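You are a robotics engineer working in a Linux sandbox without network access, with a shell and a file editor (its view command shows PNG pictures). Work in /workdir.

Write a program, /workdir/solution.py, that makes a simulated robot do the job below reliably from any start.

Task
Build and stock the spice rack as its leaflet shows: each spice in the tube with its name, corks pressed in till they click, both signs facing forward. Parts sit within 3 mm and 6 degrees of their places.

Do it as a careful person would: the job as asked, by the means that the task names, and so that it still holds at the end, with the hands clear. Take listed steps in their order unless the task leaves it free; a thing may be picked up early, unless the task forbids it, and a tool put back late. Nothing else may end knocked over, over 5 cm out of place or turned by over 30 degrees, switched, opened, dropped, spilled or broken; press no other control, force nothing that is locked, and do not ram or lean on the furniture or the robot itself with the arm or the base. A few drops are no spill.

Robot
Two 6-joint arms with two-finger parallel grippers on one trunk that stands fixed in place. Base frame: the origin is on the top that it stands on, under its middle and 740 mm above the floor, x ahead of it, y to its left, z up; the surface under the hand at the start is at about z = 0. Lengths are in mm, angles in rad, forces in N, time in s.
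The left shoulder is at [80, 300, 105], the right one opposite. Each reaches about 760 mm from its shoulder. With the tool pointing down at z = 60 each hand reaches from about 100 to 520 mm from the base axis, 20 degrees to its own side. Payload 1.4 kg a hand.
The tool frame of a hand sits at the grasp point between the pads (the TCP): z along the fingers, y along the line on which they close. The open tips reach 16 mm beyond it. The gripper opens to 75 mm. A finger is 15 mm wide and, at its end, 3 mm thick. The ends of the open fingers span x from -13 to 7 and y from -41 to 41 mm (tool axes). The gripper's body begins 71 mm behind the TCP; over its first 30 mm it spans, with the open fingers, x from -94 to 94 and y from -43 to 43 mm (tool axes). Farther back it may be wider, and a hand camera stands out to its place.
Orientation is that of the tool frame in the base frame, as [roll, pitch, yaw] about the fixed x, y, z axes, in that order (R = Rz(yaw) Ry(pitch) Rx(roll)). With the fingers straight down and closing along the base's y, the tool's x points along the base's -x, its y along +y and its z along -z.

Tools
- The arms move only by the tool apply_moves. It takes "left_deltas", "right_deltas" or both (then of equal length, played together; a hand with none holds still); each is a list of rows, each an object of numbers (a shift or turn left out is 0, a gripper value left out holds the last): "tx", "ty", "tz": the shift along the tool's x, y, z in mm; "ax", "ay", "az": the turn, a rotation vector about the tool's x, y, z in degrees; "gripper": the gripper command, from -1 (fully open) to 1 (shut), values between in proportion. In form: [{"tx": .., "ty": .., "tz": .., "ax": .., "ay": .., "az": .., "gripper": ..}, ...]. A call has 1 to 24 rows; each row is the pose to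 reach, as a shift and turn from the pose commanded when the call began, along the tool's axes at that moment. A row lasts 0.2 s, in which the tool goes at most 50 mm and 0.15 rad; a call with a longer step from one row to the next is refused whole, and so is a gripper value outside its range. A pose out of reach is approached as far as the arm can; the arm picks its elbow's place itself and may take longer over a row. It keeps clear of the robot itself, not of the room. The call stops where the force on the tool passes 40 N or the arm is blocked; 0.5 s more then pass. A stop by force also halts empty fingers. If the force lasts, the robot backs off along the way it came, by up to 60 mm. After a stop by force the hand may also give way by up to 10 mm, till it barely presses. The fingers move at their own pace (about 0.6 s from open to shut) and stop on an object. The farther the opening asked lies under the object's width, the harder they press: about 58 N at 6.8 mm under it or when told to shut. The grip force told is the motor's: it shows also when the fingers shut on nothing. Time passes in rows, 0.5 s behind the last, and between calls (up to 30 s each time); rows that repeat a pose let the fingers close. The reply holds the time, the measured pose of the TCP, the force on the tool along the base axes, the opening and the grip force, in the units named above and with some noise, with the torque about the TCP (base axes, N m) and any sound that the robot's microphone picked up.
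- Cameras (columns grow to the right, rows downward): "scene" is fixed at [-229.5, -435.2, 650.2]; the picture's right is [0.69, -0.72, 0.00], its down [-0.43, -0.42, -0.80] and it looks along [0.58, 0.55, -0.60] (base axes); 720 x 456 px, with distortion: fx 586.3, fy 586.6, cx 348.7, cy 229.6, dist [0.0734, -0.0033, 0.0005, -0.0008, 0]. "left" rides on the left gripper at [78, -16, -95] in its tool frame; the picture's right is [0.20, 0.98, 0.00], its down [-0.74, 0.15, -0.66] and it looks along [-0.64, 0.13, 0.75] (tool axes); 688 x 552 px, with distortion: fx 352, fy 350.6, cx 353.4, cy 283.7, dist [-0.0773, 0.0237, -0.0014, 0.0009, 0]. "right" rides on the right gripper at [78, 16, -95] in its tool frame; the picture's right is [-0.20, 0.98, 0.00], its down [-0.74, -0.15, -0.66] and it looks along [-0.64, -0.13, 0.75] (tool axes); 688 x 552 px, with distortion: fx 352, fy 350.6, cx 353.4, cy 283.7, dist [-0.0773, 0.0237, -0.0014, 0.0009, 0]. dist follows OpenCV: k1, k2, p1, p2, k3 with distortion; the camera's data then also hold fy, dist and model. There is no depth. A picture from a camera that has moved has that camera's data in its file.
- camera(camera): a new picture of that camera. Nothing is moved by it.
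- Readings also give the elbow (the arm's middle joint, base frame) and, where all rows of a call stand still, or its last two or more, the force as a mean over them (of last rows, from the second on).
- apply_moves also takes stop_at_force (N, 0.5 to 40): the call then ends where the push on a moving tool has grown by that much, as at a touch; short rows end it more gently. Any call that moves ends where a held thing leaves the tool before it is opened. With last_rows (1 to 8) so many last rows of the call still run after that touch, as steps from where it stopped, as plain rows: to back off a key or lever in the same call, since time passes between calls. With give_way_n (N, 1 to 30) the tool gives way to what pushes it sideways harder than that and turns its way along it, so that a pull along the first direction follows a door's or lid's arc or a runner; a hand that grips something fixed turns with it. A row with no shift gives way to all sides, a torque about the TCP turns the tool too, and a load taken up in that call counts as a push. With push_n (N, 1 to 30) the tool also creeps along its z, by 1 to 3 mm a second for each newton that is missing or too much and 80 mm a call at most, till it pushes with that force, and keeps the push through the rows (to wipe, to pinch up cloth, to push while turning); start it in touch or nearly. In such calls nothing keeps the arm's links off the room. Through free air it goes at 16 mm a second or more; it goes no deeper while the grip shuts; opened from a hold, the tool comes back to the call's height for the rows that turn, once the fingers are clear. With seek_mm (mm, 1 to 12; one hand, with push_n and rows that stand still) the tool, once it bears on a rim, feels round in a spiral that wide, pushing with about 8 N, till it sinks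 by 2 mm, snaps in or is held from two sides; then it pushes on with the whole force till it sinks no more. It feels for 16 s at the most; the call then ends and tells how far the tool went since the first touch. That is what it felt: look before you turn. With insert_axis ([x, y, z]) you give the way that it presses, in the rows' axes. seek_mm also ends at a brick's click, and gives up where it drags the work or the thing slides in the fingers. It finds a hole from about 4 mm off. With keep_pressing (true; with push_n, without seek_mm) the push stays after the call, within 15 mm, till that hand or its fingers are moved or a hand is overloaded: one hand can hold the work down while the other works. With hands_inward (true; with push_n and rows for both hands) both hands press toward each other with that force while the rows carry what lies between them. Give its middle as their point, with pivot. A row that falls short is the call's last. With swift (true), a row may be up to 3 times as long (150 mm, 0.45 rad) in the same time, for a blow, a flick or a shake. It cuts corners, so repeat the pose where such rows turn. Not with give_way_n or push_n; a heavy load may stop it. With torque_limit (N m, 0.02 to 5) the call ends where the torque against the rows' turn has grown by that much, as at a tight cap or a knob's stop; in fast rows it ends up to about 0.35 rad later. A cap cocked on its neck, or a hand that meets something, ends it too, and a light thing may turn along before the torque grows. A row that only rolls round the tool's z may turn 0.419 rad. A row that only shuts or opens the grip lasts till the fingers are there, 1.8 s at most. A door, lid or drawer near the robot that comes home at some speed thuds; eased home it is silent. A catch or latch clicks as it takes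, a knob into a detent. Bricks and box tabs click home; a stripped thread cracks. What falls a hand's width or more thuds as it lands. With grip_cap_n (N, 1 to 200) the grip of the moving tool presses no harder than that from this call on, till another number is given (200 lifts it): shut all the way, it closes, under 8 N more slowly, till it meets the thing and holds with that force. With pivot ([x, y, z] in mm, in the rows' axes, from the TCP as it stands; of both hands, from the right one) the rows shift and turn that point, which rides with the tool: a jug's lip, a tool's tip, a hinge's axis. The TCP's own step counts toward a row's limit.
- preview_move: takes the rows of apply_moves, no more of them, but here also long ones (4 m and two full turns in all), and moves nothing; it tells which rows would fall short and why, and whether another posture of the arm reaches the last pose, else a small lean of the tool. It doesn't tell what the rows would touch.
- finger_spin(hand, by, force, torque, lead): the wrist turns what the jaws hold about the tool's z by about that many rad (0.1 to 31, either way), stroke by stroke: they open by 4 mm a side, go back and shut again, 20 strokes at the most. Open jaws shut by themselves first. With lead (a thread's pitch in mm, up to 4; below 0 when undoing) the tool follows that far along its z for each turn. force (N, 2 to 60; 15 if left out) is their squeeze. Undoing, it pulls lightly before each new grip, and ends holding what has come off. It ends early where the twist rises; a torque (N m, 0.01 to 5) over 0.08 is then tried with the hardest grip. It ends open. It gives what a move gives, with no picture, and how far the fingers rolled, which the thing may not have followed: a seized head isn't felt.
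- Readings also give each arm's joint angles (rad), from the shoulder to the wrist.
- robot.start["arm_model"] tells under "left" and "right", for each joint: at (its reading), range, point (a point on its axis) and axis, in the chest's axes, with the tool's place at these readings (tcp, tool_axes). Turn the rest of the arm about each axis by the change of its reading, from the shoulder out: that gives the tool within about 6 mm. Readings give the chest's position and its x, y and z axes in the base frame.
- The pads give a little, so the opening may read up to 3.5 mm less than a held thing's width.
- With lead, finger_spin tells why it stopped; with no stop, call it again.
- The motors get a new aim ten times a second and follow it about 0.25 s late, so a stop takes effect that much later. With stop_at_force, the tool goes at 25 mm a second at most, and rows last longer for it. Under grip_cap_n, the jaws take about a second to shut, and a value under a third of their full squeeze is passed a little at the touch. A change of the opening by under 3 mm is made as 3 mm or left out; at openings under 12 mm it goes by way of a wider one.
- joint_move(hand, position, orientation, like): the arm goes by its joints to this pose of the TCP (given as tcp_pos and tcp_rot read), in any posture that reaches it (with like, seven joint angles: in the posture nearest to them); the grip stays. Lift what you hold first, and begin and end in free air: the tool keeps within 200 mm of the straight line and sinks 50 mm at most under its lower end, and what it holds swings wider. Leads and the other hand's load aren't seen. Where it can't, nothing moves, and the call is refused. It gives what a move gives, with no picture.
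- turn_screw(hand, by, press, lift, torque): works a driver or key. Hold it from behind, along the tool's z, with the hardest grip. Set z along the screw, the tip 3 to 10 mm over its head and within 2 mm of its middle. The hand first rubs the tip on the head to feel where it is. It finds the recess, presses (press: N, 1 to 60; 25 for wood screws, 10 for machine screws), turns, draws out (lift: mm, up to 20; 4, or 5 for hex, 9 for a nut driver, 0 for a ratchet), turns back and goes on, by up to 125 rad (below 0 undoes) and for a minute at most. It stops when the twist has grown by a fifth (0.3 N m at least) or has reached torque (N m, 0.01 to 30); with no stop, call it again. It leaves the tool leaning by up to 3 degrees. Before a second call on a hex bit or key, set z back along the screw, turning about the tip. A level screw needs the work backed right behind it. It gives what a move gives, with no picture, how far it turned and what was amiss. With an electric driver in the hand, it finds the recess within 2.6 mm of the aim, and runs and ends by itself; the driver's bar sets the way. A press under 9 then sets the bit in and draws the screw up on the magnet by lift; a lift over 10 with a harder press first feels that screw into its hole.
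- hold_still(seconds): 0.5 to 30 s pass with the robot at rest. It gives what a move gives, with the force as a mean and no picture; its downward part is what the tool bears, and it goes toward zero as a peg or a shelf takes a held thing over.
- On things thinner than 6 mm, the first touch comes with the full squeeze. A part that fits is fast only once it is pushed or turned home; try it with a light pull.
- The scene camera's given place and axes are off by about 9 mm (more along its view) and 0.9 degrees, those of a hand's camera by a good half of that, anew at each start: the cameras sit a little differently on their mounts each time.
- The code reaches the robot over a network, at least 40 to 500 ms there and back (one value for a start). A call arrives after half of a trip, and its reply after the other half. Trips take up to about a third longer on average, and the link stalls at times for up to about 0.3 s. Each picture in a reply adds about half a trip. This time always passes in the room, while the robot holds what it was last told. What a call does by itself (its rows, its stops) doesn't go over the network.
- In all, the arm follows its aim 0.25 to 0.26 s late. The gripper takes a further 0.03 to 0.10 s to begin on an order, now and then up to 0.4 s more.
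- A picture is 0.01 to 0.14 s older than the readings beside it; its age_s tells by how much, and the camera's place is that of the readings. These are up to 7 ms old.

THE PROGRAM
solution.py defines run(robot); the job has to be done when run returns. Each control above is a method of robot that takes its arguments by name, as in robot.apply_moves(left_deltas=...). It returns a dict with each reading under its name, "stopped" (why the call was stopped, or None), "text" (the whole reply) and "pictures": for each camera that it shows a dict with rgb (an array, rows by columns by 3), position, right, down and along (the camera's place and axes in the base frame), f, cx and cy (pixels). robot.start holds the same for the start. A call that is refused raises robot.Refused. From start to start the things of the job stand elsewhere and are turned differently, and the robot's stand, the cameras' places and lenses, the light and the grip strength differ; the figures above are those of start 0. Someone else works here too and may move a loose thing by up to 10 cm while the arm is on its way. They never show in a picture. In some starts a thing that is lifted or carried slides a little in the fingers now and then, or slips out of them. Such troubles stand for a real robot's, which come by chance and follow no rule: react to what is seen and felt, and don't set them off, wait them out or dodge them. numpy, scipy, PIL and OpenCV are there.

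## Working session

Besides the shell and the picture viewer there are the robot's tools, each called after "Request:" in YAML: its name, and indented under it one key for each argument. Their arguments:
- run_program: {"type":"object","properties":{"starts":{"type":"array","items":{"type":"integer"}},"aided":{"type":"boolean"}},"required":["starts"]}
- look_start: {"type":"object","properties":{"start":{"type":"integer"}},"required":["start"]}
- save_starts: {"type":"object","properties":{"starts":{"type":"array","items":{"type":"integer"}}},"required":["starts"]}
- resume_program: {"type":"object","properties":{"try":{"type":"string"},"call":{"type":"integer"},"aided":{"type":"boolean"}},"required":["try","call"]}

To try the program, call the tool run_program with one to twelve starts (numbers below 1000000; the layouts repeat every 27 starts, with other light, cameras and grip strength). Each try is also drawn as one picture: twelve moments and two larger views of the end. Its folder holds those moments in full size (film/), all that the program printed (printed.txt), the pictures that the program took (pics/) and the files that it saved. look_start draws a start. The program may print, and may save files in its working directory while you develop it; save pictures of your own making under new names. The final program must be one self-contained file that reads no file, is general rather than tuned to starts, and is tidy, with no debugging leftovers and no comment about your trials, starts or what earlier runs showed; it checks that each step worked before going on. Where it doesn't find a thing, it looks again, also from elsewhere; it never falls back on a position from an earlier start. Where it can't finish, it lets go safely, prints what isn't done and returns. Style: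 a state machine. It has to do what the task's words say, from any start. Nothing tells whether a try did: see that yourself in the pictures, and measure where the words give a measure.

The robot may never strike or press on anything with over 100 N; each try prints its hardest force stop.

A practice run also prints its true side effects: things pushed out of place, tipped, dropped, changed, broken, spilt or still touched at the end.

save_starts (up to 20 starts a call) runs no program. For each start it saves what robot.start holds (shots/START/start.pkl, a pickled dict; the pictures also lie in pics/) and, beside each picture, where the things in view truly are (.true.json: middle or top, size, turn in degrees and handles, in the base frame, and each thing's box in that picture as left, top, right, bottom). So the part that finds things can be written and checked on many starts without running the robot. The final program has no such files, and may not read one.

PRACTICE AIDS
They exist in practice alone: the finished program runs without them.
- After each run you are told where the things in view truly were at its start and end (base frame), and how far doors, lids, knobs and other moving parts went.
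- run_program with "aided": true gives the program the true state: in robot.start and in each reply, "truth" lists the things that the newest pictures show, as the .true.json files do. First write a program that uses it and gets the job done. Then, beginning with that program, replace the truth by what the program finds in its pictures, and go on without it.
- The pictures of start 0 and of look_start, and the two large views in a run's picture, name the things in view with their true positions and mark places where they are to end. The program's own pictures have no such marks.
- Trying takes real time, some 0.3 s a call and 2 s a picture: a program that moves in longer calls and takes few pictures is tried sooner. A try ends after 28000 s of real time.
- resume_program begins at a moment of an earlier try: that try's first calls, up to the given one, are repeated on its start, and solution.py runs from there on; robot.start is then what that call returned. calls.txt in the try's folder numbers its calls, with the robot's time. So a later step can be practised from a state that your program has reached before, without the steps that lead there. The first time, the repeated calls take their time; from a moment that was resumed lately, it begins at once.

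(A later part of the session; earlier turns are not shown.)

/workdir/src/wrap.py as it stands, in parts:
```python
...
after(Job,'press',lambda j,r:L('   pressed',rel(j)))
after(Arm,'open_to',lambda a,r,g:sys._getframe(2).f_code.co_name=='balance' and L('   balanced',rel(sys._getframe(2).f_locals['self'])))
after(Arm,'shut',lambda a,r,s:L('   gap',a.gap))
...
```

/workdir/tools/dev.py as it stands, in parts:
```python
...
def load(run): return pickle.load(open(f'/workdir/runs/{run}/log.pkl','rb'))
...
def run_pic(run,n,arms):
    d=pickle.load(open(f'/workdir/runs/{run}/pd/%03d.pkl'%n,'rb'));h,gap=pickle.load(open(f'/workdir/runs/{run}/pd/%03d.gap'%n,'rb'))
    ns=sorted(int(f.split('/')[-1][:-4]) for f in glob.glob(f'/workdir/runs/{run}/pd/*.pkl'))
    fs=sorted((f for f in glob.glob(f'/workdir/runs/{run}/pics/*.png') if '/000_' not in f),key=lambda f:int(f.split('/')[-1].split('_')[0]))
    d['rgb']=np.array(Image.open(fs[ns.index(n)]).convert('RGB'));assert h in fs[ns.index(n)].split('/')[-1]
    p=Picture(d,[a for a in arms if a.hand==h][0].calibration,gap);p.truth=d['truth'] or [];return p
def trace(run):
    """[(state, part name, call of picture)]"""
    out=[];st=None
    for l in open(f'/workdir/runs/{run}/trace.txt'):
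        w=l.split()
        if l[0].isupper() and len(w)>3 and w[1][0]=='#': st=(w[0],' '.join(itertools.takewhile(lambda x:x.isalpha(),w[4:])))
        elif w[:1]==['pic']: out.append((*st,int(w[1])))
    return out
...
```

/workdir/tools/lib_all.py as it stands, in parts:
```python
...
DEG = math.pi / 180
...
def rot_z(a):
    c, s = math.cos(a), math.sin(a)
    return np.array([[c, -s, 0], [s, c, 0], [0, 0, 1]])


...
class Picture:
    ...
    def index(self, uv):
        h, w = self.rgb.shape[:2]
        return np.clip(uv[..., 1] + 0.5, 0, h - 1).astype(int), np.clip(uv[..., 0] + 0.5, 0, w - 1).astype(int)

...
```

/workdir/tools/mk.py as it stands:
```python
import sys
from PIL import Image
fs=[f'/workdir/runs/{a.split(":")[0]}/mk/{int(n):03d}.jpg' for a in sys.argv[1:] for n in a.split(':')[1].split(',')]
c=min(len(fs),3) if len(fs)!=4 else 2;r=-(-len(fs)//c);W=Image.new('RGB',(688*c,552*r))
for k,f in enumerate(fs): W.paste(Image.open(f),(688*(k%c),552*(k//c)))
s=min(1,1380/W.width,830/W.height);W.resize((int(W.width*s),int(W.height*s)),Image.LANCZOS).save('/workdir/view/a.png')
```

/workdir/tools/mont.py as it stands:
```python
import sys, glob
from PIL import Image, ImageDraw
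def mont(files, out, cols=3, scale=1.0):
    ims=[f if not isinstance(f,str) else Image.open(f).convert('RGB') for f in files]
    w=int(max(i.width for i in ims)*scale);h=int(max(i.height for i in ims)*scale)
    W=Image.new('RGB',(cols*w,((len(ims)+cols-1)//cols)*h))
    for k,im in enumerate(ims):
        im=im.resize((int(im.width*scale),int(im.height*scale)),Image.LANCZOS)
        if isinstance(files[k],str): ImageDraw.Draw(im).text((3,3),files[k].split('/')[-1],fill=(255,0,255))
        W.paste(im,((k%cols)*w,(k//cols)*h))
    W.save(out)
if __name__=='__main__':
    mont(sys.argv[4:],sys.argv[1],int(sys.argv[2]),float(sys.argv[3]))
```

Request:
run_program:
  starts: [28,29,31,38,43]
  aided: true

```text
start 28: the program ran to its end; ended at 1477 s after 494 calls; force stops 0; side effects: none; picture: runs/022_start28/film.png
truly, at the start (base frame, mm): rack base middle [396.0, 180.0, 11.0], turned -78.0 degrees; top rail middle [166.0, 106.0, 6.0], turned 170.0 degrees; rack upright middle [360.0, -10.0, 42.0], turned -78.0 degrees; rack upright middle [372.0, -65.0, 42.0], turned -78.0 degrees; red-labelled tube middle [137.0, 399.0, 53.0], turned -97.0 degrees; long cinnamon bark middle [427.0, 349.0, 45.0], turned -90.0 degrees; blue-labelled tube middle [381.0, 463.0, 53.0], turned 5.0 degrees; vanilla pod bundle middle [337.0, 349.0, 47.0], turned -90.0 degrees; green-labelled tube middle [293.0, 203.0, 53.0], turned 147.0 degrees; lemongrass stalk middle [247.0, 349.0, 47.0], turned -90.0 degrees; price sign middle [301.0, -52.0, 23.0], turned -78.0 degrees; cork stopper middle [180.0, -38.0, 13.0], turned -60.0 degrees; cork stopper middle [231.0, -95.0, 13.0], turned 14.0 degrees; cork stopper middle [148.0, -173.0, 13.0], turned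 99.0 degrees; burr spindle middle [465.0, -250.0, 64.0], turned -90.0 degrees; iron bridge middle [410.0, -215.0, 27.0], turned -90.0 degrees
truly, at the end (base frame, mm): rack base middle [396.0, 181.0, 11.0], turned -78.0 degrees; top rail middle [166.0, 106.0, 6.0], turned 170.0 degrees; rack upright middle [360.0, -10.0, 42.0], turned -78.0 degrees; red-labelled tube middle [137.0, 399.0, 53.0], turned -97.0 degrees; long cinnamon bark middle [427.0, 349.0, 45.0], turned -90.0 degrees; blue-labelled tube middle [381.0, 463.0, 53.0], turned 5.0 degrees; vanilla pod bundle middle [337.0, 349.0, 47.0], turned -90.0 degrees; green-labelled tube middle [293.0, 203.0, 53.0], turned 147.0 degrees; lemongrass stalk middle [247.0, 349.0, 47.0], turned -90.0 degrees; header sign middle [428.0, 187.0, 95.0], turned -77.0 degrees; price sign middle [301.0, -52.0, 23.0], turned -78.0 degrees; cork stopper middle [180.0, -38.0, 13.0], turned -60.0 degrees; cork stopper middle [231.0, -95.0, 13.0], turned 14.0 degrees; cork stopper middle [148.0, -173.0, 13.0], turned 99.0 degrees; rack leaflet middle [584.0, 187.0, 133.0], turned -90.0 degrees; filling stand middle [337.0, 380.0, 9.0], turned -90.0 degrees
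header sign: not found
header sign: not found
header sign: found

start 29: the program ran to its end; ended at 1212 s after 407 calls; force stops 0; side effects: none; picture: runs/022_start29/film.png
truly, at the start (base frame, mm): rack base middle [398.0, 189.0, 11.0], turned -75.0 degrees; top rail middle [238.0, 64.0, 6.0], turned -95.0 degrees; red-labelled tube middle [261.0, 277.0, 53.0], turned -27.0 degrees; long cinnamon bark middle [427.0, 349.0, 45.0], turned -90.0 degrees; blue-labelled tube middle [458.0, 455.0, 53.0], turned -74.0 degrees; vanilla pod bundle middle [337.0, 349.0, 47.0], turned -90.0 degrees; green-labelled tube middle [167.0, 316.0, 53.0], turned 1.0 degrees; lemongrass stalk middle [247.0, 349.0, 47.0], turned -90.0 degrees; header sign middle [450.0, -24.0, 90.0], turned -87.0 degrees; cork stopper middle [139.0, -160.0, 13.0], turned 161.0 degrees; cork stopper middle [357.0, -184.0, 13.0], turned 97.0 degrees; cork stopper middle [120.0, 145.0, 13.0], turned 175.0 degrees; burr spindle middle [465.0, -250.0, 64.0], turned -90.0 degrees; iron bridge middle [410.0, -215.0, 27.0], turned -90.0 degrees; walnut mill box middle [402.0, -410.0, 67.0], turned -90.0 degrees; spindle stand middle [437.0, -215.0, 12.0], turned -90.0 degrees
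truly, at the end (base frame, mm): rack base middle [397.0, 190.0, 11.0], turned -75.0 degrees; top rail middle [238.0, 64.0, 6.0], turned -95.0 degrees; rack upright middle [375.0, 1.0, 42.0], turned -87.0 degrees; rack upright middle [378.0, -55.0, 42.0], turned -87.0 degrees; red-labelled tube middle [261.0, 277.0, 53.0], turned -27.0 degrees; long cinnamon bark middle [427.0, 349.0, 45.0], turned -90.0 degrees; blue-labelled tube middle [458.0, 455.0, 53.0], turned -74.0 degrees; vanilla pod bundle middle [337.0, 349.0, 47.0], turned -90.0 degrees; green-labelled tube middle [167.0, 316.0, 53.0], turned 1.0 degrees; lemongrass stalk middle [247.0, 349.0, 47.0], turned -90.0 degrees; header sign middle [429.0, 198.0, 95.0], turned -75.0 degrees; price sign middle [310.0, -30.0, 23.0], turned -87.0 degrees; cork stopper middle [139.0, -160.0, 13.0], turned 161.0 degrees; cork stopper middle [120.0, 145.0, 13.0], turned 175.0 degrees; rack leaflet middle [626.0, 227.0, 133.0], turned -88.0 degrees; filling stand middle [337.0, 380.0, 9.0], turned -90.0 degrees

start 31: the program ran to its end; ended at 1366 s after 473 calls; force stops 0; side effects: none; picture: runs/022_start31/film.png
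truly, at the start (base frame, mm): rack base middle [417.0, 84.0, 11.0], turned -84.0 degrees; top rail middle [190.0, 159.0, 6.0], turned 0.0 degrees; rack upright middle [377.0, -107.0, 42.0], turned -90.0 degrees; rack upright middle [377.0, -163.0, 42.0], turned -90.0 degrees; red-labelled tube middle [164.0, 298.0, 53.0], turned 64.0 degrees; long cinnamon bark middle [428.0, 266.0, 45.0], turned -95.0 degrees; blue-labelled tube middle [433.0, 325.0, 58.0], turned -95.0 degrees; vanilla pod bundle middle [338.0, 273.0, 47.0], turned -95.0 degrees; green-labelled tube middle [239.0, 15.0, 53.0], turned 129.0 degrees; lemongrass stalk middle [248.0, 281.0, 47.0], turned -95.0 degrees; header sign middle [451.0, -135.0, 90.0], turned -90.0 degrees; price sign middle [310.0, -135.0, 23.0], turned -90.0 degrees; cork stopper middle [121.0, -72.0, 13.0], turned 176.0 degrees; cork stopper middle [139.0, 0.0, 13.0], turned 156.0 degrees; cork stopper middle [313.0, 28.0, 13.0], turned -71.0 degrees; iron bridge middle [410.0, -315.0, 27.0], turned -90.0 degrees
truly, at the end (base frame, mm): rack base middle [417.0, 86.0, 11.0], turned -84.0 degrees; top rail middle [190.0, 159.0, 6.0], turned 0.0 degrees; rack upright middle [377.0, -107.0, 42.0], turned -90.0 degrees; rack upright middle [377.0, -163.0, 42.0], turned -90.0 degrees; red-labelled tube middle [164.0, 298.0, 53.0], turned 64.0 degrees; long cinnamon bark middle [428.0, 266.0, 45.0], turned -95.0 degrees; blue-labelled tube middle [433.0, 325.0, 58.0], turned -95.0 degrees; vanilla pod bundle middle [338.0, 273.0, 47.0], turned -95.0 degrees; green-labelled tube middle [239.0, 15.0, 53.0], turned 129.0 degrees; lemongrass stalk middle [248.0, 281.0, 47.0], turned -95.0 degrees; header sign middle [451.0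, 90.0, 95.0], turned -83.0 degrees; price sign middle [310.0, -135.0, 23.0], turned -90.0 degrees; cork stopper middle [121.0, -72.0, 13.0], turned 176.0 degrees; cork stopper middle [139.0, 0.0, 13.0], turned 156.0 degrees; cork stopper middle [313.0, 28.0, 13.0], turned -71.0 degrees; rack leaflet middle [623.0, 86.0, 133.0], turned -88.0 degrees

start 38: the program crashed; ended at 420 s after 190 calls; force stops 0; side effects: rack sign is still touched; picture: runs/022_start38/film.png
truly, at the start (base frame, mm): rack base middle [415.0, 267.0, 11.0], turned -94.0 degrees; top rail middle [287.0, 293.0, 6.0], turned -88.0 degrees; rack upright middle [361.0, 93.0, 42.0], turned -89.0 degrees; rack upright middle [362.0, 37.0, 42.0], turned -89.0 degrees; red-labelled tube middle [503.0, 556.0, 53.0], turned -6.0 degrees; long cinnamon bark middle [427.0, 449.0, 45.0], turned -90.0 degrees; blue-labelled tube middle [109.0, 491.0, 53.0], turned -167.0 degrees; vanilla pod bundle middle [337.0, 449.0, 47.0], turned -90.0 degrees; green-labelled tube middle [221.0, 364.0, 53.0], turned 92.0 degrees; lemongrass stalk middle [247.0, 449.0, 47.0], turned -90.0 degrees; header sign middle [435.0, 67.0, 90.0], turned -89.0 degrees; price sign middle [294.0, 64.0, 23.0], turned -89.0 degrees; cork stopper middle [222.0, 28.0, 13.0], turned -83.0 degrees; cork stopper middle [110.0, -22.0, 13.0], turned -31.0 degrees; cork stopper middle [206.0, 209.0, 13.0], turned 18.0 degrees; walnut mill box middle [402.0, -310.0, 67.0], turned -90.0 degrees
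truly, at the end (base frame, mm): rack base middle [415.0, 267.0, 11.0], turned -94.0 degrees; top rail middle [287.0, 293.0, 6.0], turned -88.0 degrees; rack upright middle [361.0, 93.0, 42.0], turned -89.0 degrees; rack upright middle [362.0, 37.0, 42.0], turned -89.0 degrees; red-labelled tube middle [503.0, 556.0, 53.0], turned -6.0 degrees; long cinnamon bark middle [427.0, 449.0, 45.0], turned -90.0 degrees; blue-labelled tube middle [109.0, 491.0, 53.0], turned -167.0 degrees; vanilla pod bundle middle [337.0, 449.0, 47.0], turned -90.0 degrees; green-labelled tube middle [221.0, 364.0, 53.0], turned 92.0 degrees; lemongrass stalk middle [247.0, 449.0, 47.0], turned -90.0 degrees; header sign middle [440.0, 266.0, 110.0], turned -93.0 degrees; price sign middle [295.0, 63.0, 23.0], turned -89.0 degrees; cork stopper middle [222.0, 28.0, 13.0], turned -83.0 degrees; cork stopper middle [110.0, -22.0, 13.0], turned -31.0 degrees; cork stopper middle [206.0, 209.0, 13.0], turned 18.0 degrees; rack leaflet middle [624.0, 285.0, 133.0], turned -88.0 degrees
header sign: not found
header sign: not found
header sign: not found
header sign: found
Traceback (most recent call last):
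  File "solution.py", line 2733, in run
    try: HOOK(job)
         ~~~~^^^^^
  File "solution.py", line 2758, in HOOK
    try: state=getattr(job,state.name.lower())()
               ~~~~~~~~~~~~~~~~~~~~~~~~~~~~~~~^^
  File "solution.py", line 2696, in g
    if ST.get('tr',0)>LIMIT[0] or NC[0]>LIMIT[1] or os.path.exists('/workdir/STOP'): raise Abort('dev limit')
                                                                                     ^^^^^^^^^^^^^^^^^^^^^^^^
<run_path>.Abort: dev limit

start 43: the program ran to its end; ended at 1392 s after 459 calls; force stops 0; side effects: none; picture: runs/022_start43/film.png
truly, at the start (base frame, mm): rack base middle [358.0, 416.0, 11.0], turned -93.0 degrees; top rail middle [130.0, 438.0, 6.0], turned 170.0 degrees; rack upright middle [327.0, 243.0, 42.0], turned -90.0 degrees; rack upright middle [327.0, 187.0, 42.0], turned -90.0 degrees; long cinnamon bark middle [377.0, 599.0, 45.0], turned -90.0 degrees; blue-labelled tube middle [120.0, 609.0, 53.0], turned 42.0 degrees; vanilla pod bundle middle [287.0, 599.0, 47.0], turned -90.0 degrees; green-labelled tube middle [125.0, 673.0, 53.0], turned -178.0 degrees; lemongrass stalk middle [197.0, 599.0, 47.0], turned -90.0 degrees; header sign middle [401.0, 215.0, 90.0], turned -90.0 degrees; price sign middle [260.0, 215.0, 23.0], turned -90.0 degrees; cork stopper middle [174.0, 213.0, 13.0], turned 47.0 degrees; cork stopper middle [116.0, 100.0, 13.0], turned 14.0 degrees; cork stopper middle [132.0, 349.0, 13.0], turned 50.0 degrees; ring burr middle [397.0, -295.0, 10.0], turned -55.0 degrees; steel crank middle [317.0, -331.0, 9.0], turned -90.0 degrees
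truly, at the end (base frame, mm): rack base middle [358.0, 414.0, 11.0], turned -94.0 degrees; top rail middle [130.0, 438.0, 6.0], turned 170.0 degrees; rack upright middle [327.0, 243.0, 42.0], turned -90.0 degrees; rack upright middle [327.0, 187.0, 42.0], turned -90.0 degrees; red-labelled tube middle [214.0, 709.0, 53.0], turned -53.0 degrees; long cinnamon bark middle [377.0, 599.0, 45.0], turned -90.0 degrees; blue-labelled tube middle [120.0, 609.0, 53.0], turned 42.0 degrees; vanilla pod bundle middle [287.0, 599.0, 47.0], turned -90.0 degrees; green-labelled tube middle [125.0, 673.0, 53.0], turned -178.0 degrees; lemongrass stalk middle [197.0, 599.0, 47.0], turned -90.0 degrees; header sign middle [392.0, 412.0, 95.0], turned -94.0 degrees; price sign middle [260.0, 215.0, 23.0], turned -90.0 degrees; cork stopper middle [174.0, 213.0, 13.0], turned 47.0 degrees; cork stopper middle [116.0, 100.0, 13.0], turned 14.0 degrees; cork stopper middle [132.0, 349.0, 13.0], turned 50.0 degrees; card stand middle [332.0, 215.0, 20.0], turned -90.0 degrees
```

```bash
cd /workdir && for s in 28 29 31 38 43; do echo == $s; grep -E "TRIAL|TROUBLE|   lean" runs/022_start$s/trace.txt | awk '/lean/{printf "%s ",$2;next}{print}' | cut -c1-150; done; grep -v -E "^    [a-z_]+ +sup|   pic" runs/022_start38/trace.txt | sed -n '10,75p' | cut -c1-150
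```

```text
== 28
sup 2.09 sup 1.92 sup -3.16 sup 2.21 sup 1.89 sup -3.06 TRIAL [0.8 2.6 0. ] pecks 0 calls 82
sup 0.28 TRIAL [ 0.  -1.3  0. ] pecks 0 calls 40
sup -1.87 sup 0.24 TRIAL [-0.9 -1.1  0. ] pecks 0 calls 48
sup -2.97 sup -2.8 sup -2.34 sup -1.99 sup -1.93 sup -1.6 TRIAL [ 0.  -6.4  0. ] pecks 0 calls 85
  TROUBLE the header sign isn't where it was
  TROUBLE the header sign has been moved
sup 0.23 TRIAL [-0.7 -1.1  0. ] pecks 0 calls 94
sup 0.28 TRIAL [-0.7 -1.1  0. ] pecks 0 calls 36
sup 0.79 TRIAL [ 1.  -2.5  0. ] pecks 0 calls 37
== 29
sup 0.46 TRIAL [-1.5 -1.5  0. ] pecks 0 calls 41
sup 2.16 sup -3.28 sup -2.67 sup -2.96 sup 0.98 TRIAL [ 1.3 -3.2  0. ] pecks 0 calls 75
sup -3.05 sup 0.45 TRIAL [ 0.6 -2.   0. ] pecks 0 calls 46
sup 0.28 TRIAL [ 0.6 -2.   0. ] pecks 0 calls 39
sup 0.34 TRIAL [ 0.6 -2.   0. ] pecks 0 calls 40
sup -3.17 sup -2.56 sup 0.74 TRIAL [ 0.6 -2.   0. ] pecks 0 calls 57
sup 0.85 TRIAL [ 0.6 -2.   0. ] pecks 0 calls 37
== 31
sup 2.46 sup 0.88 TRIAL [-0.8 -1.8  0. ] pecks 0 calls 46
sup 2.57 sup 2.16 sup -2.94 sup 0.4 TRIAL [-0.7 -0.8  0. ] pecks 0 calls 63
sup 2.42 sup -2.7 sup 0.47 TRIAL [-0.7 -1.8  0. ] pecks 0 calls 53
sup 0.49 TRIAL [-0.6 -0.8  0. ] pecks 0 calls 38
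sup 2.54 sup -2.68 sup 2.31 sup 2.08 sup -2.93 sup 0.69 TRIAL [-0.7 -1.8  0. ] pecks 0 calls 82
sup 1.92 sup -2.69 sup 2.62 sup 1.05 TRIAL [-0.6 -1.8  0. ] pecks 0 calls 63
sup 2.17 sup -2.55 sup 0.13 TRIAL [-0.4 -0.8  0. ] pecks 0 calls 56
== 38
  TROUBLE the header sign has been moved
  TROUBLE the header sign isn't where it was
  TROUBLE a pose is out of the right arm's reach
  TROUBLE a pose is out of the right arm's reach
  TROUBLE a pose is out of the right arm's reach
  TROUBLE a pose is out of the right arm's reach
  TROUBLE a pose is out of the right arm's reach
  TROUBLE a pose is out of the right arm's reach
  TROUBLE a pose is out of the right arm's reach
  TROUBLE a pose is out of the right arm's reach
  TROUBLE a pose is out of the right arm's reach
== 43
sup -3.61 sup -3.2 sup -2.92 sup -2.68 sup -2.76 sup -2.18 TRIAL [-0.7 -6.   0. ] pecks 1 calls 95
sup 3.06 sup 2.65 sup 2.37 sup -3.43 sup 2.57 sup 2.3 TRIAL [ 0.3 -5.9  0. ] pecks 0 calls 83
  TROUBLE the header sign has been moved
sup 2.31 sup 0.42 TRIAL [ 1.  -0.9  0. ] pecks 0 calls 51
sup 0.77 TRIAL [ 1.  -1.9  0. ] pecks 0 calls 37
sup 0.84 TRIAL [ 0.9 -1.9  0. ] pecks 0 calls 38
sup 0.31 TRIAL [-0.2 -0.9  0. ] pecks 0 calls 38
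sup 3.13 sup 0.04 TRIAL [-0.2 -0.9  0. ] pecks 0 calls 45
   plan header sign r70(1.5,2.2) cpu48
REACH #72 t132 r167 header sign [437.5  67.4   5.3]
  TROUBLE the header sign has been moved
RECOVER #77 t175 r179 header sign
   plan header sign r70(1.5,2.5) cpu51
REACH #77 t175 r180 header sign [442.7  66.8   5.4]
  TROUBLE the header sign isn't where it was
RECOVER #80 t178 r182 header sign
SEARCH #80 t178 r182 header sign
   sightings header sign 
SEARCH #97 t222 r204 header sign
   sightings header sign 
SEARCH #113 t266 r225 header sign
   sightings header sign 
SEARCH #129 t311 r246 header sign
   sightings header sign 79@437,68,5(-7,-24)
   plan header sign r70(1.5,2.2) cpu76
REACH #144 t348 r264 header sign [437.2  68.7   5.7]
GRASP #148 t359 r270 header sign
   gap 2.1
CARRY #157 t380 r277 header sign
AIM #158 t384 r279 header sign 0
  TROUBLE a pose is out of the right arm's reach
RECOVER #158 t384 r279 header sign
   gap 2.1
REPLAN #161 t387 r280 header sign
   plan header sign r69(0.0,2.3) cpu79
CARRY #161 t387 r280 header sign
AIM #162 t388 r281 header sign 0
  TROUBLE a pose is out of the right arm's reach
RECOVER #162 t388 r281 header sign
   gap 2.1
REPLAN #165 t391 r282 header sign
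   plan header sign r69(0.0,2.3) cpu80
CARRY #165 t391 r282 header sign
AIM #166 t393 r283 header sign 0
  TROUBLE a pose is out of the right arm's reach
RECOVER #166 t393 r283 header sign
   gap 2.1
REPLAN #169 t396 r284 header sign
   plan header sign r69(0.0,2.3) cpu80
CARRY #169 t396 r284 header sign
AIM #170 t397 r285 header sign 0
  TROUBLE a pose is out of the right arm's reach
RECOVER #170 t397 r285 header sign
   gap 2.1
REPLAN #173 t400 r287 header sign
   plan header sign r69(0.0,2.3) cpu80
CARRY #173 t400 r287 header sign
AIM #174 t402 r287 header sign 0
  TROUBLE a pose is out of the right arm's reach
RECOVER #174 t402 r287 header sign
   gap 2.1
REPLAN #177 t405 r289 header sign
   plan header sign r69(0.0,2.3) cpu80
CARRY #177 t405 r289 header sign
AIM #178 t406 r290 header sign 0
  TROUBLE a pose is out of the right arm's reach
RECOVER #178 t406 r290 header sign
   gap 2.1
REPLAN #181 t409 r291 header sign
   plan header sign r69(0.0,2.3) cpu80
CARRY #181 t409 r291 header sign
AIM #182 t411 r292 header sign 0
  TROUBLE a pose is out of the right arm's reach
RECOVER #182 t411 r292 header sign
```

```bash
cd /workdir && cat > tools/bal.py <<'EOF'
from dev import *
import re
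for run in sys.argv[1:]:
    print(run);n=0;bal=''
    for l in open(f'/workdir/runs/{run}/trace.txt'):
        w=l.split()
        if w[:1]==['pic']: n=int(w[1])
        if w[:1]==['balanced']: bal=l[l.index('['):].strip()
        if w[:1]==['lean'] and w[1]=='sup': sup=w[2]
        if w[:1]==['lean'] and w[1]!='sup':
            t={x['name']:x for x in pickle.load(open(f'/workdir/runs/{run}/pd/%03d.pkl'%n,'rb'))['truth']}
            h,b=t.get('header sign'),t.get('rack base')
            print(' ',n,'seen',w[1],sup,'true y',h and b and ((np.array(h['centre'])-b['centre'])@rot_z(b['yaw']*DEG)-[0,35,84]).round(1)[1],h and h['tilt'],bal)
        if w[:1]==['TRIAL']: print(l.strip())
EOF
tools/py tools/bal.py 022_start28 022_start43 022_start31 | cut -c1-120
```

```text
022_start28
  106 seen 2.09 0.27 true y -2.2 2 [ 1.1  1.  -0.4  0.1 -0.2  0.2]
  115 seen 1.92 0.85 true y -3.2 2 [ 1.3  1.4 -0.2 -0.1 -0.1  0.3]
  124 seen -3.16 0.89 true y 3.8 3 [ 2.1 -0.1  0.8 -0.3  0.1  0.2]
  133 seen 2.21 0.76 true y -3.4 3 [ 0.2  0.1 -0.1  0.  -0.1  0.1]
  142 seen 1.89 0.77 true y -3.4 2 [ 0.3  1.5 -0.3 -0.   0.2  0.1]
  151 seen -3.06 0.90 true y 3.6 3 [-0.5  0.5  0.2 -0.1  0.7 -0.1]
TRIAL [0.8 2.6 0. ] pecks 0 calls 82
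  191 seen 0.28 0.63 true y -1.3 1 [-0.3  1.   0.6  0.2 -0.1 -0.2]
TRIAL [ 0.  -1.3  0. ] pecks 0 calls 40
  230 seen -1.87 0.78 true y 1.9 1 [ 0.7  2.8  1.3  0.2 -0.2  0.2]
  239 seen 0.24 0.63 true y -1.1 1 [ 0.8  2.4  3.1  0.  -0.4 -0.2]
TRIAL [-0.9 -1.1  0. ] pecks 0 calls 48
  279 seen -2.97 0.27 true y -4.2 3 [ 0.5  2.8  0.8  0.2 -0.2  0.2]
  288 seen -2.8 0.29 true y -5.2 3 [ 0.4  1.2  1.  -0.  -0.5  0.1]
  297 seen -2.34 0.34 true y -5.2 4 [ 0.5  1.5  2.5  0.  -0.9  0. ]
  306 seen -1.99 0.28 true y -6.4 4 [ 0.4  1.8  2.4  0.3 -1.4  0. ]
  315 seen -1.93 0.33 true y -6.2 4 [ 1.9  1.   2.6  0.3 -2.   0. ]
  324 seen -1.6 0.43 true y -6.4 4 [ 1.4  1.   1.9  0.3 -2.2  0.1]
TRIAL [ 0.  -6.4  0. ] pecks 0 calls 85
  418 seen 0.23 0.61 true y -1.1 1 [-0.   0.4 -2.  -0.1 -0.2 -0. ]
TRIAL [-0.7 -1.1  0. ] pecks 0 calls 94
  454 seen 0.28 0.66 true y -1.1 1 [ 0.4  1.5  0.3  0.2 -0.4  0.1]
TRIAL [-0.7 -1.1  0. ] pecks 0 calls 36
  491 seen 0.79 0.68 true y -2.5 1 [ 0.8 -0.1  1.1  0.2 -0.4  0. ]
TRIAL [ 1.  -2.5  0. ] pecks 0 calls 37
022_start43
  119 seen -3.61 0.51 true y -1.9 1 [-0.  -1.6  0.3 -0.2 -0.5  0.1]
  128 seen -3.2 0.42 true y -4.0 3 [ 0.3 -0.9  1.9 -0.2 -1.   0.3]
  137 seen -2.92 0.45 true y -3.0 2 [-0.4 -1.1  1.2 -0.1 -1.   0.2]
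  146 seen -2.68 0.32 true y -6.0 4 [ 0.  -1.8  1.  -0.2 -1.7  0.2]
  155 seen -2.76 0.53 true y -6.0 4 [-0.5 -1.7  1.3 -0.1 -1.9  0.2]
  164 seen -2.18 0.54 true y -6.0 4 [ 0.3 -2.5  1.6 -0.3 -2.5  0.1]
TRIAL [-0.7 -6.   0. ] pecks 1 calls 95
  202 seen 3.06 0.82 true y -4.9 4 [-0.5 -0.5  0.5 -0.1 -0.   0.4]
  211 seen 2.65 0.85 true y -4.9 3 [ 0.3 -0.7  3.1  0.   0.1  0.3]
  220 seen 2.37 0.82 true y -3.9 3 [-0.4 -0.1  2.  -0.   0.6  0.1]
  229 seen -3.43 0.82 true y 4.1 3 [-0.  -0.   0.6  0.   0.8  0.3]
  238 seen 2.57 0.80 true y -4.9 3 [-0.3 -0.1  2.2  0.1  0.4  0.2]
  247 seen 2.3 0.82 true y -3.9 3 [-0.4 -0.4  1.9  0.1  0.7  0.2]
TRIAL [ 0.3 -5.9  0. ] pecks 0 calls 83
  289 seen 2.31 0.81 true y -3.9 3 [-0.  -1.8 -0.   0.   0.2 -0.2]
  298 seen 0.42 0.91 true y -0.9 1 [-1.8 -1.3  2.1 -0.1  0.3 -0.1]
TRIAL [ 1.  -0.9  0. ] pecks 0 calls 51
  335 seen 0.77 0.90 true y -1.9 1 [-0.7 -0.6  1.  -0.1  0.1  0.1]
TRIAL [ 1.  -1.9  0. ] pecks 0 calls 37
  373 seen 0.84 0.90 true y -1.9 1 [ 0.8  0.5  0.6  0.1 -0.1 -0.1]
TRIAL [ 0.9 -1.9  0. ] pecks 0 calls 38
  411 seen 0.31 0.92 true y -0.9 1 [-0.9  0.3  2.5  0.1  0.1  0.2]
TRIAL [-0.2 -0.9  0. ] pecks 0 calls 38
  447 seen 3.13 0.85 true y -4.9 4 [-0.8  0.5 -0.1  0.2 -0.   0.1]
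  456 seen 0.04 0.90 true y -0.9 1 [-0.7  0.3  1.4  0.1  0.3 -0. ]
TRIAL [-0.2 -0.9  0. ] pecks 0 calls 45
022_start31
  106 seen 2.46 0.86 true y -3.9 3 [-0.2  0.3  1.   0.  -0.1 -0.1]
  115 seen 0.88 0.84 true y -1.8 1 [ 0.5 -0.3  0.9  0.1 -0.1 -0.4]
TRIAL [-0.8 -1.8  0. ] pecks 0 calls 46
  151 seen 2.57 0.87 true y -3.8 3 [-0.8 -0.6  1.  -0.4 -0.   0. ]
  160 seen 2.16 0.88 true y -3.8 2 [-0.5 -0.7  0.9 -0.2  0.1 -0. ]
  169 seen -2.94 0.87 true y 3.3 3 [ 0.1  0.2  0.3 -0.2  0.5 -0. ]
  178 seen 0.4 0.91 true y -0.8 1 [ 0.8 -0.4  1.1 -0.1 -0.1 -0. ]
TRIAL [-0.7 -0.8  0. ] pecks 0 calls 63
  213 seen 2.42 0.87 true y -3.8 3 [-0.5 -0.7  0.8 -0.1  0.2 -0.2]
  222 seen -2.7 0.88 true y 3.2 2 [ 0.6  0.2  1.1 -0.   0.2 -0.1]
  231 seen 0.47 0.88 true y -1.8 1 [-0.5 -0.   0.4 -0.  -0.3  0.1]
TRIAL [-0.7 -1.8  0. ] pecks 0 calls 53
  269 seen 0.49 0.89 true y -0.8 1 [ 0.1 -1.2  1.2 -0.4 -0.3  0.3]
TRIAL [-0.6 -0.8  0. ] pecks 0 calls 38
  306 seen 2.54 0.88 true y -3.9 3 [-0.5 -0.8  1.2 -0.2  0.1  0.2]
  315 seen -2.68 0.85 true y 3.3 2 [ 0.2  1.1  0.6 -0.1  0.4  0.4]
  324 seen 2.31 0.85 true y -3.8 3 [ 1.1 -0.3  1.4 -0.1 -0.4  0.2]
  333 seen 2.08 0.83 true y -2.8 2 [ 0.2  0.6  2.7  0.1  0.2 -0. ]
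  342 seen -2.93 0.87 true y 3.3 3 [ 1.3  0.4  1.  -0.1  0.2  0.2]
  351 seen 0.69 0.89 true y -1.8 1 [ 0.2  1.   2.4  0.  -0.1  0.4]
TRIAL [-0.7 -1.8  0. ] pecks 0 calls 82
  387 seen 1.92 0.87 true y -2.8 2 [-0.6  0.1  2.  -0.1  0.1 -0.5]
  396 seen -2.69 0.88 true y 3.2 2 [-0.1  0.2  2.  -0.1  0.4 -0.4]
  405 seen 2.62 0.83 true y -3.8 3 [-0.5  0.   2.5 -0.1 -0.1 -0.3]
  414 seen 1.05 0.91 true y -1.8 1 [-1.4  0.4  2.4 -0.2  0.2 -0. ]
TRIAL [-0.6 -1.8  0. ] pecks 0 calls 63
  452 seen 2.17 0.87 true y -3.8 2 [ 0.9 -0.6  0.  -0.2 -0.1  0.2]
  461 seen -2.55 0.85 true y 3.3 2 [-0.4  0.1  0.6 -0.2  0.3  0.4]
  470 seen 0.13 0.88 true y -0.8 0 [-1.   0.4  0.7 -0.1  0.   0.2]
TRIAL [-0.4 -0.8  0. ] pecks 0 calls 56
```

```bash
cd /workdir && sed -n '/^REACH #72/,/^CARRY/p' runs/022_start38/trace.txt | cut -c1-120 | head -40; python tools/mk.py 022_start38:$(ls runs/022_start38/mk | head -4 | sed 's/.jpg//;s/^0*//' | paste -sd,)
```

```text
REACH #72 t132 r167 header sign [437.5  67.4   5.3]
   pic 77
    locate_holder sup 0.90 n  25 [ 5.7 -0.6 -0.   0.   0.4 -7.1] w5
    spot         sup 0.71 n  83 [ 0.  -0.5  0.1 -0.  -0.  -0. ] w0.7
  TROUBLE the header sign has been moved
RECOVER #77 t175 r179 header sign
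   plan header sign r70(1.5,2.5) cpu51
REACH #77 t175 r180 header sign [442.7  66.8   5.4]
   pic 80
    locate_holder sup 0.12 n  37 [ 3.2 -0.8  0.1  0.1  0.2  0.8] w2.5
    spot         sup 0.35 n  81 [-0.  -0.1  0.1  0.1  0.   0. ] w0.7
  TROUBLE the header sign isn't where it was
RECOVER #80 t178 r182 header sign
SEARCH #80 t178 r182 header sign
   sightings header sign 
SEARCH #97 t222 r204 header sign
   sightings header sign 
SEARCH #113 t266 r225 header sign
   sightings header sign 
SEARCH #129 t311 r246 header sign
   sightings header sign 79@437,68,5(-7,-24)
   plan header sign r70(1.5,2.2) cpu76
REACH #144 t348 r264 header sign [437.2  68.7   5.7]
   pic 148
    locate_holder sup 0.00 n   0 [0. 0. 0. 0. 0. 0.] w2.5
    spot         sup 0.76 n  79 [ 0.   0.2  0.1 -0.7 -0.  -0.1] w0.7
GRASP #148 t359 r270 header sign
   pic 152
    locate_holder sup 0.73 n  65 [-0.5 -0.1  0.5  0.2  0.7 -0.2] w1.5
    spot         sup 0.76 n  65 [ 0.  -0.3  0.2  0.5  0.1  0.1] w0.7
   gap 2.1
   pic 157
    look_at_grip sup 0.81 n  33 [-0.2  0.1  0.1 -0.2  0.1 -0.3] w2.5
CARRY #157 t380 r277 header sign
```

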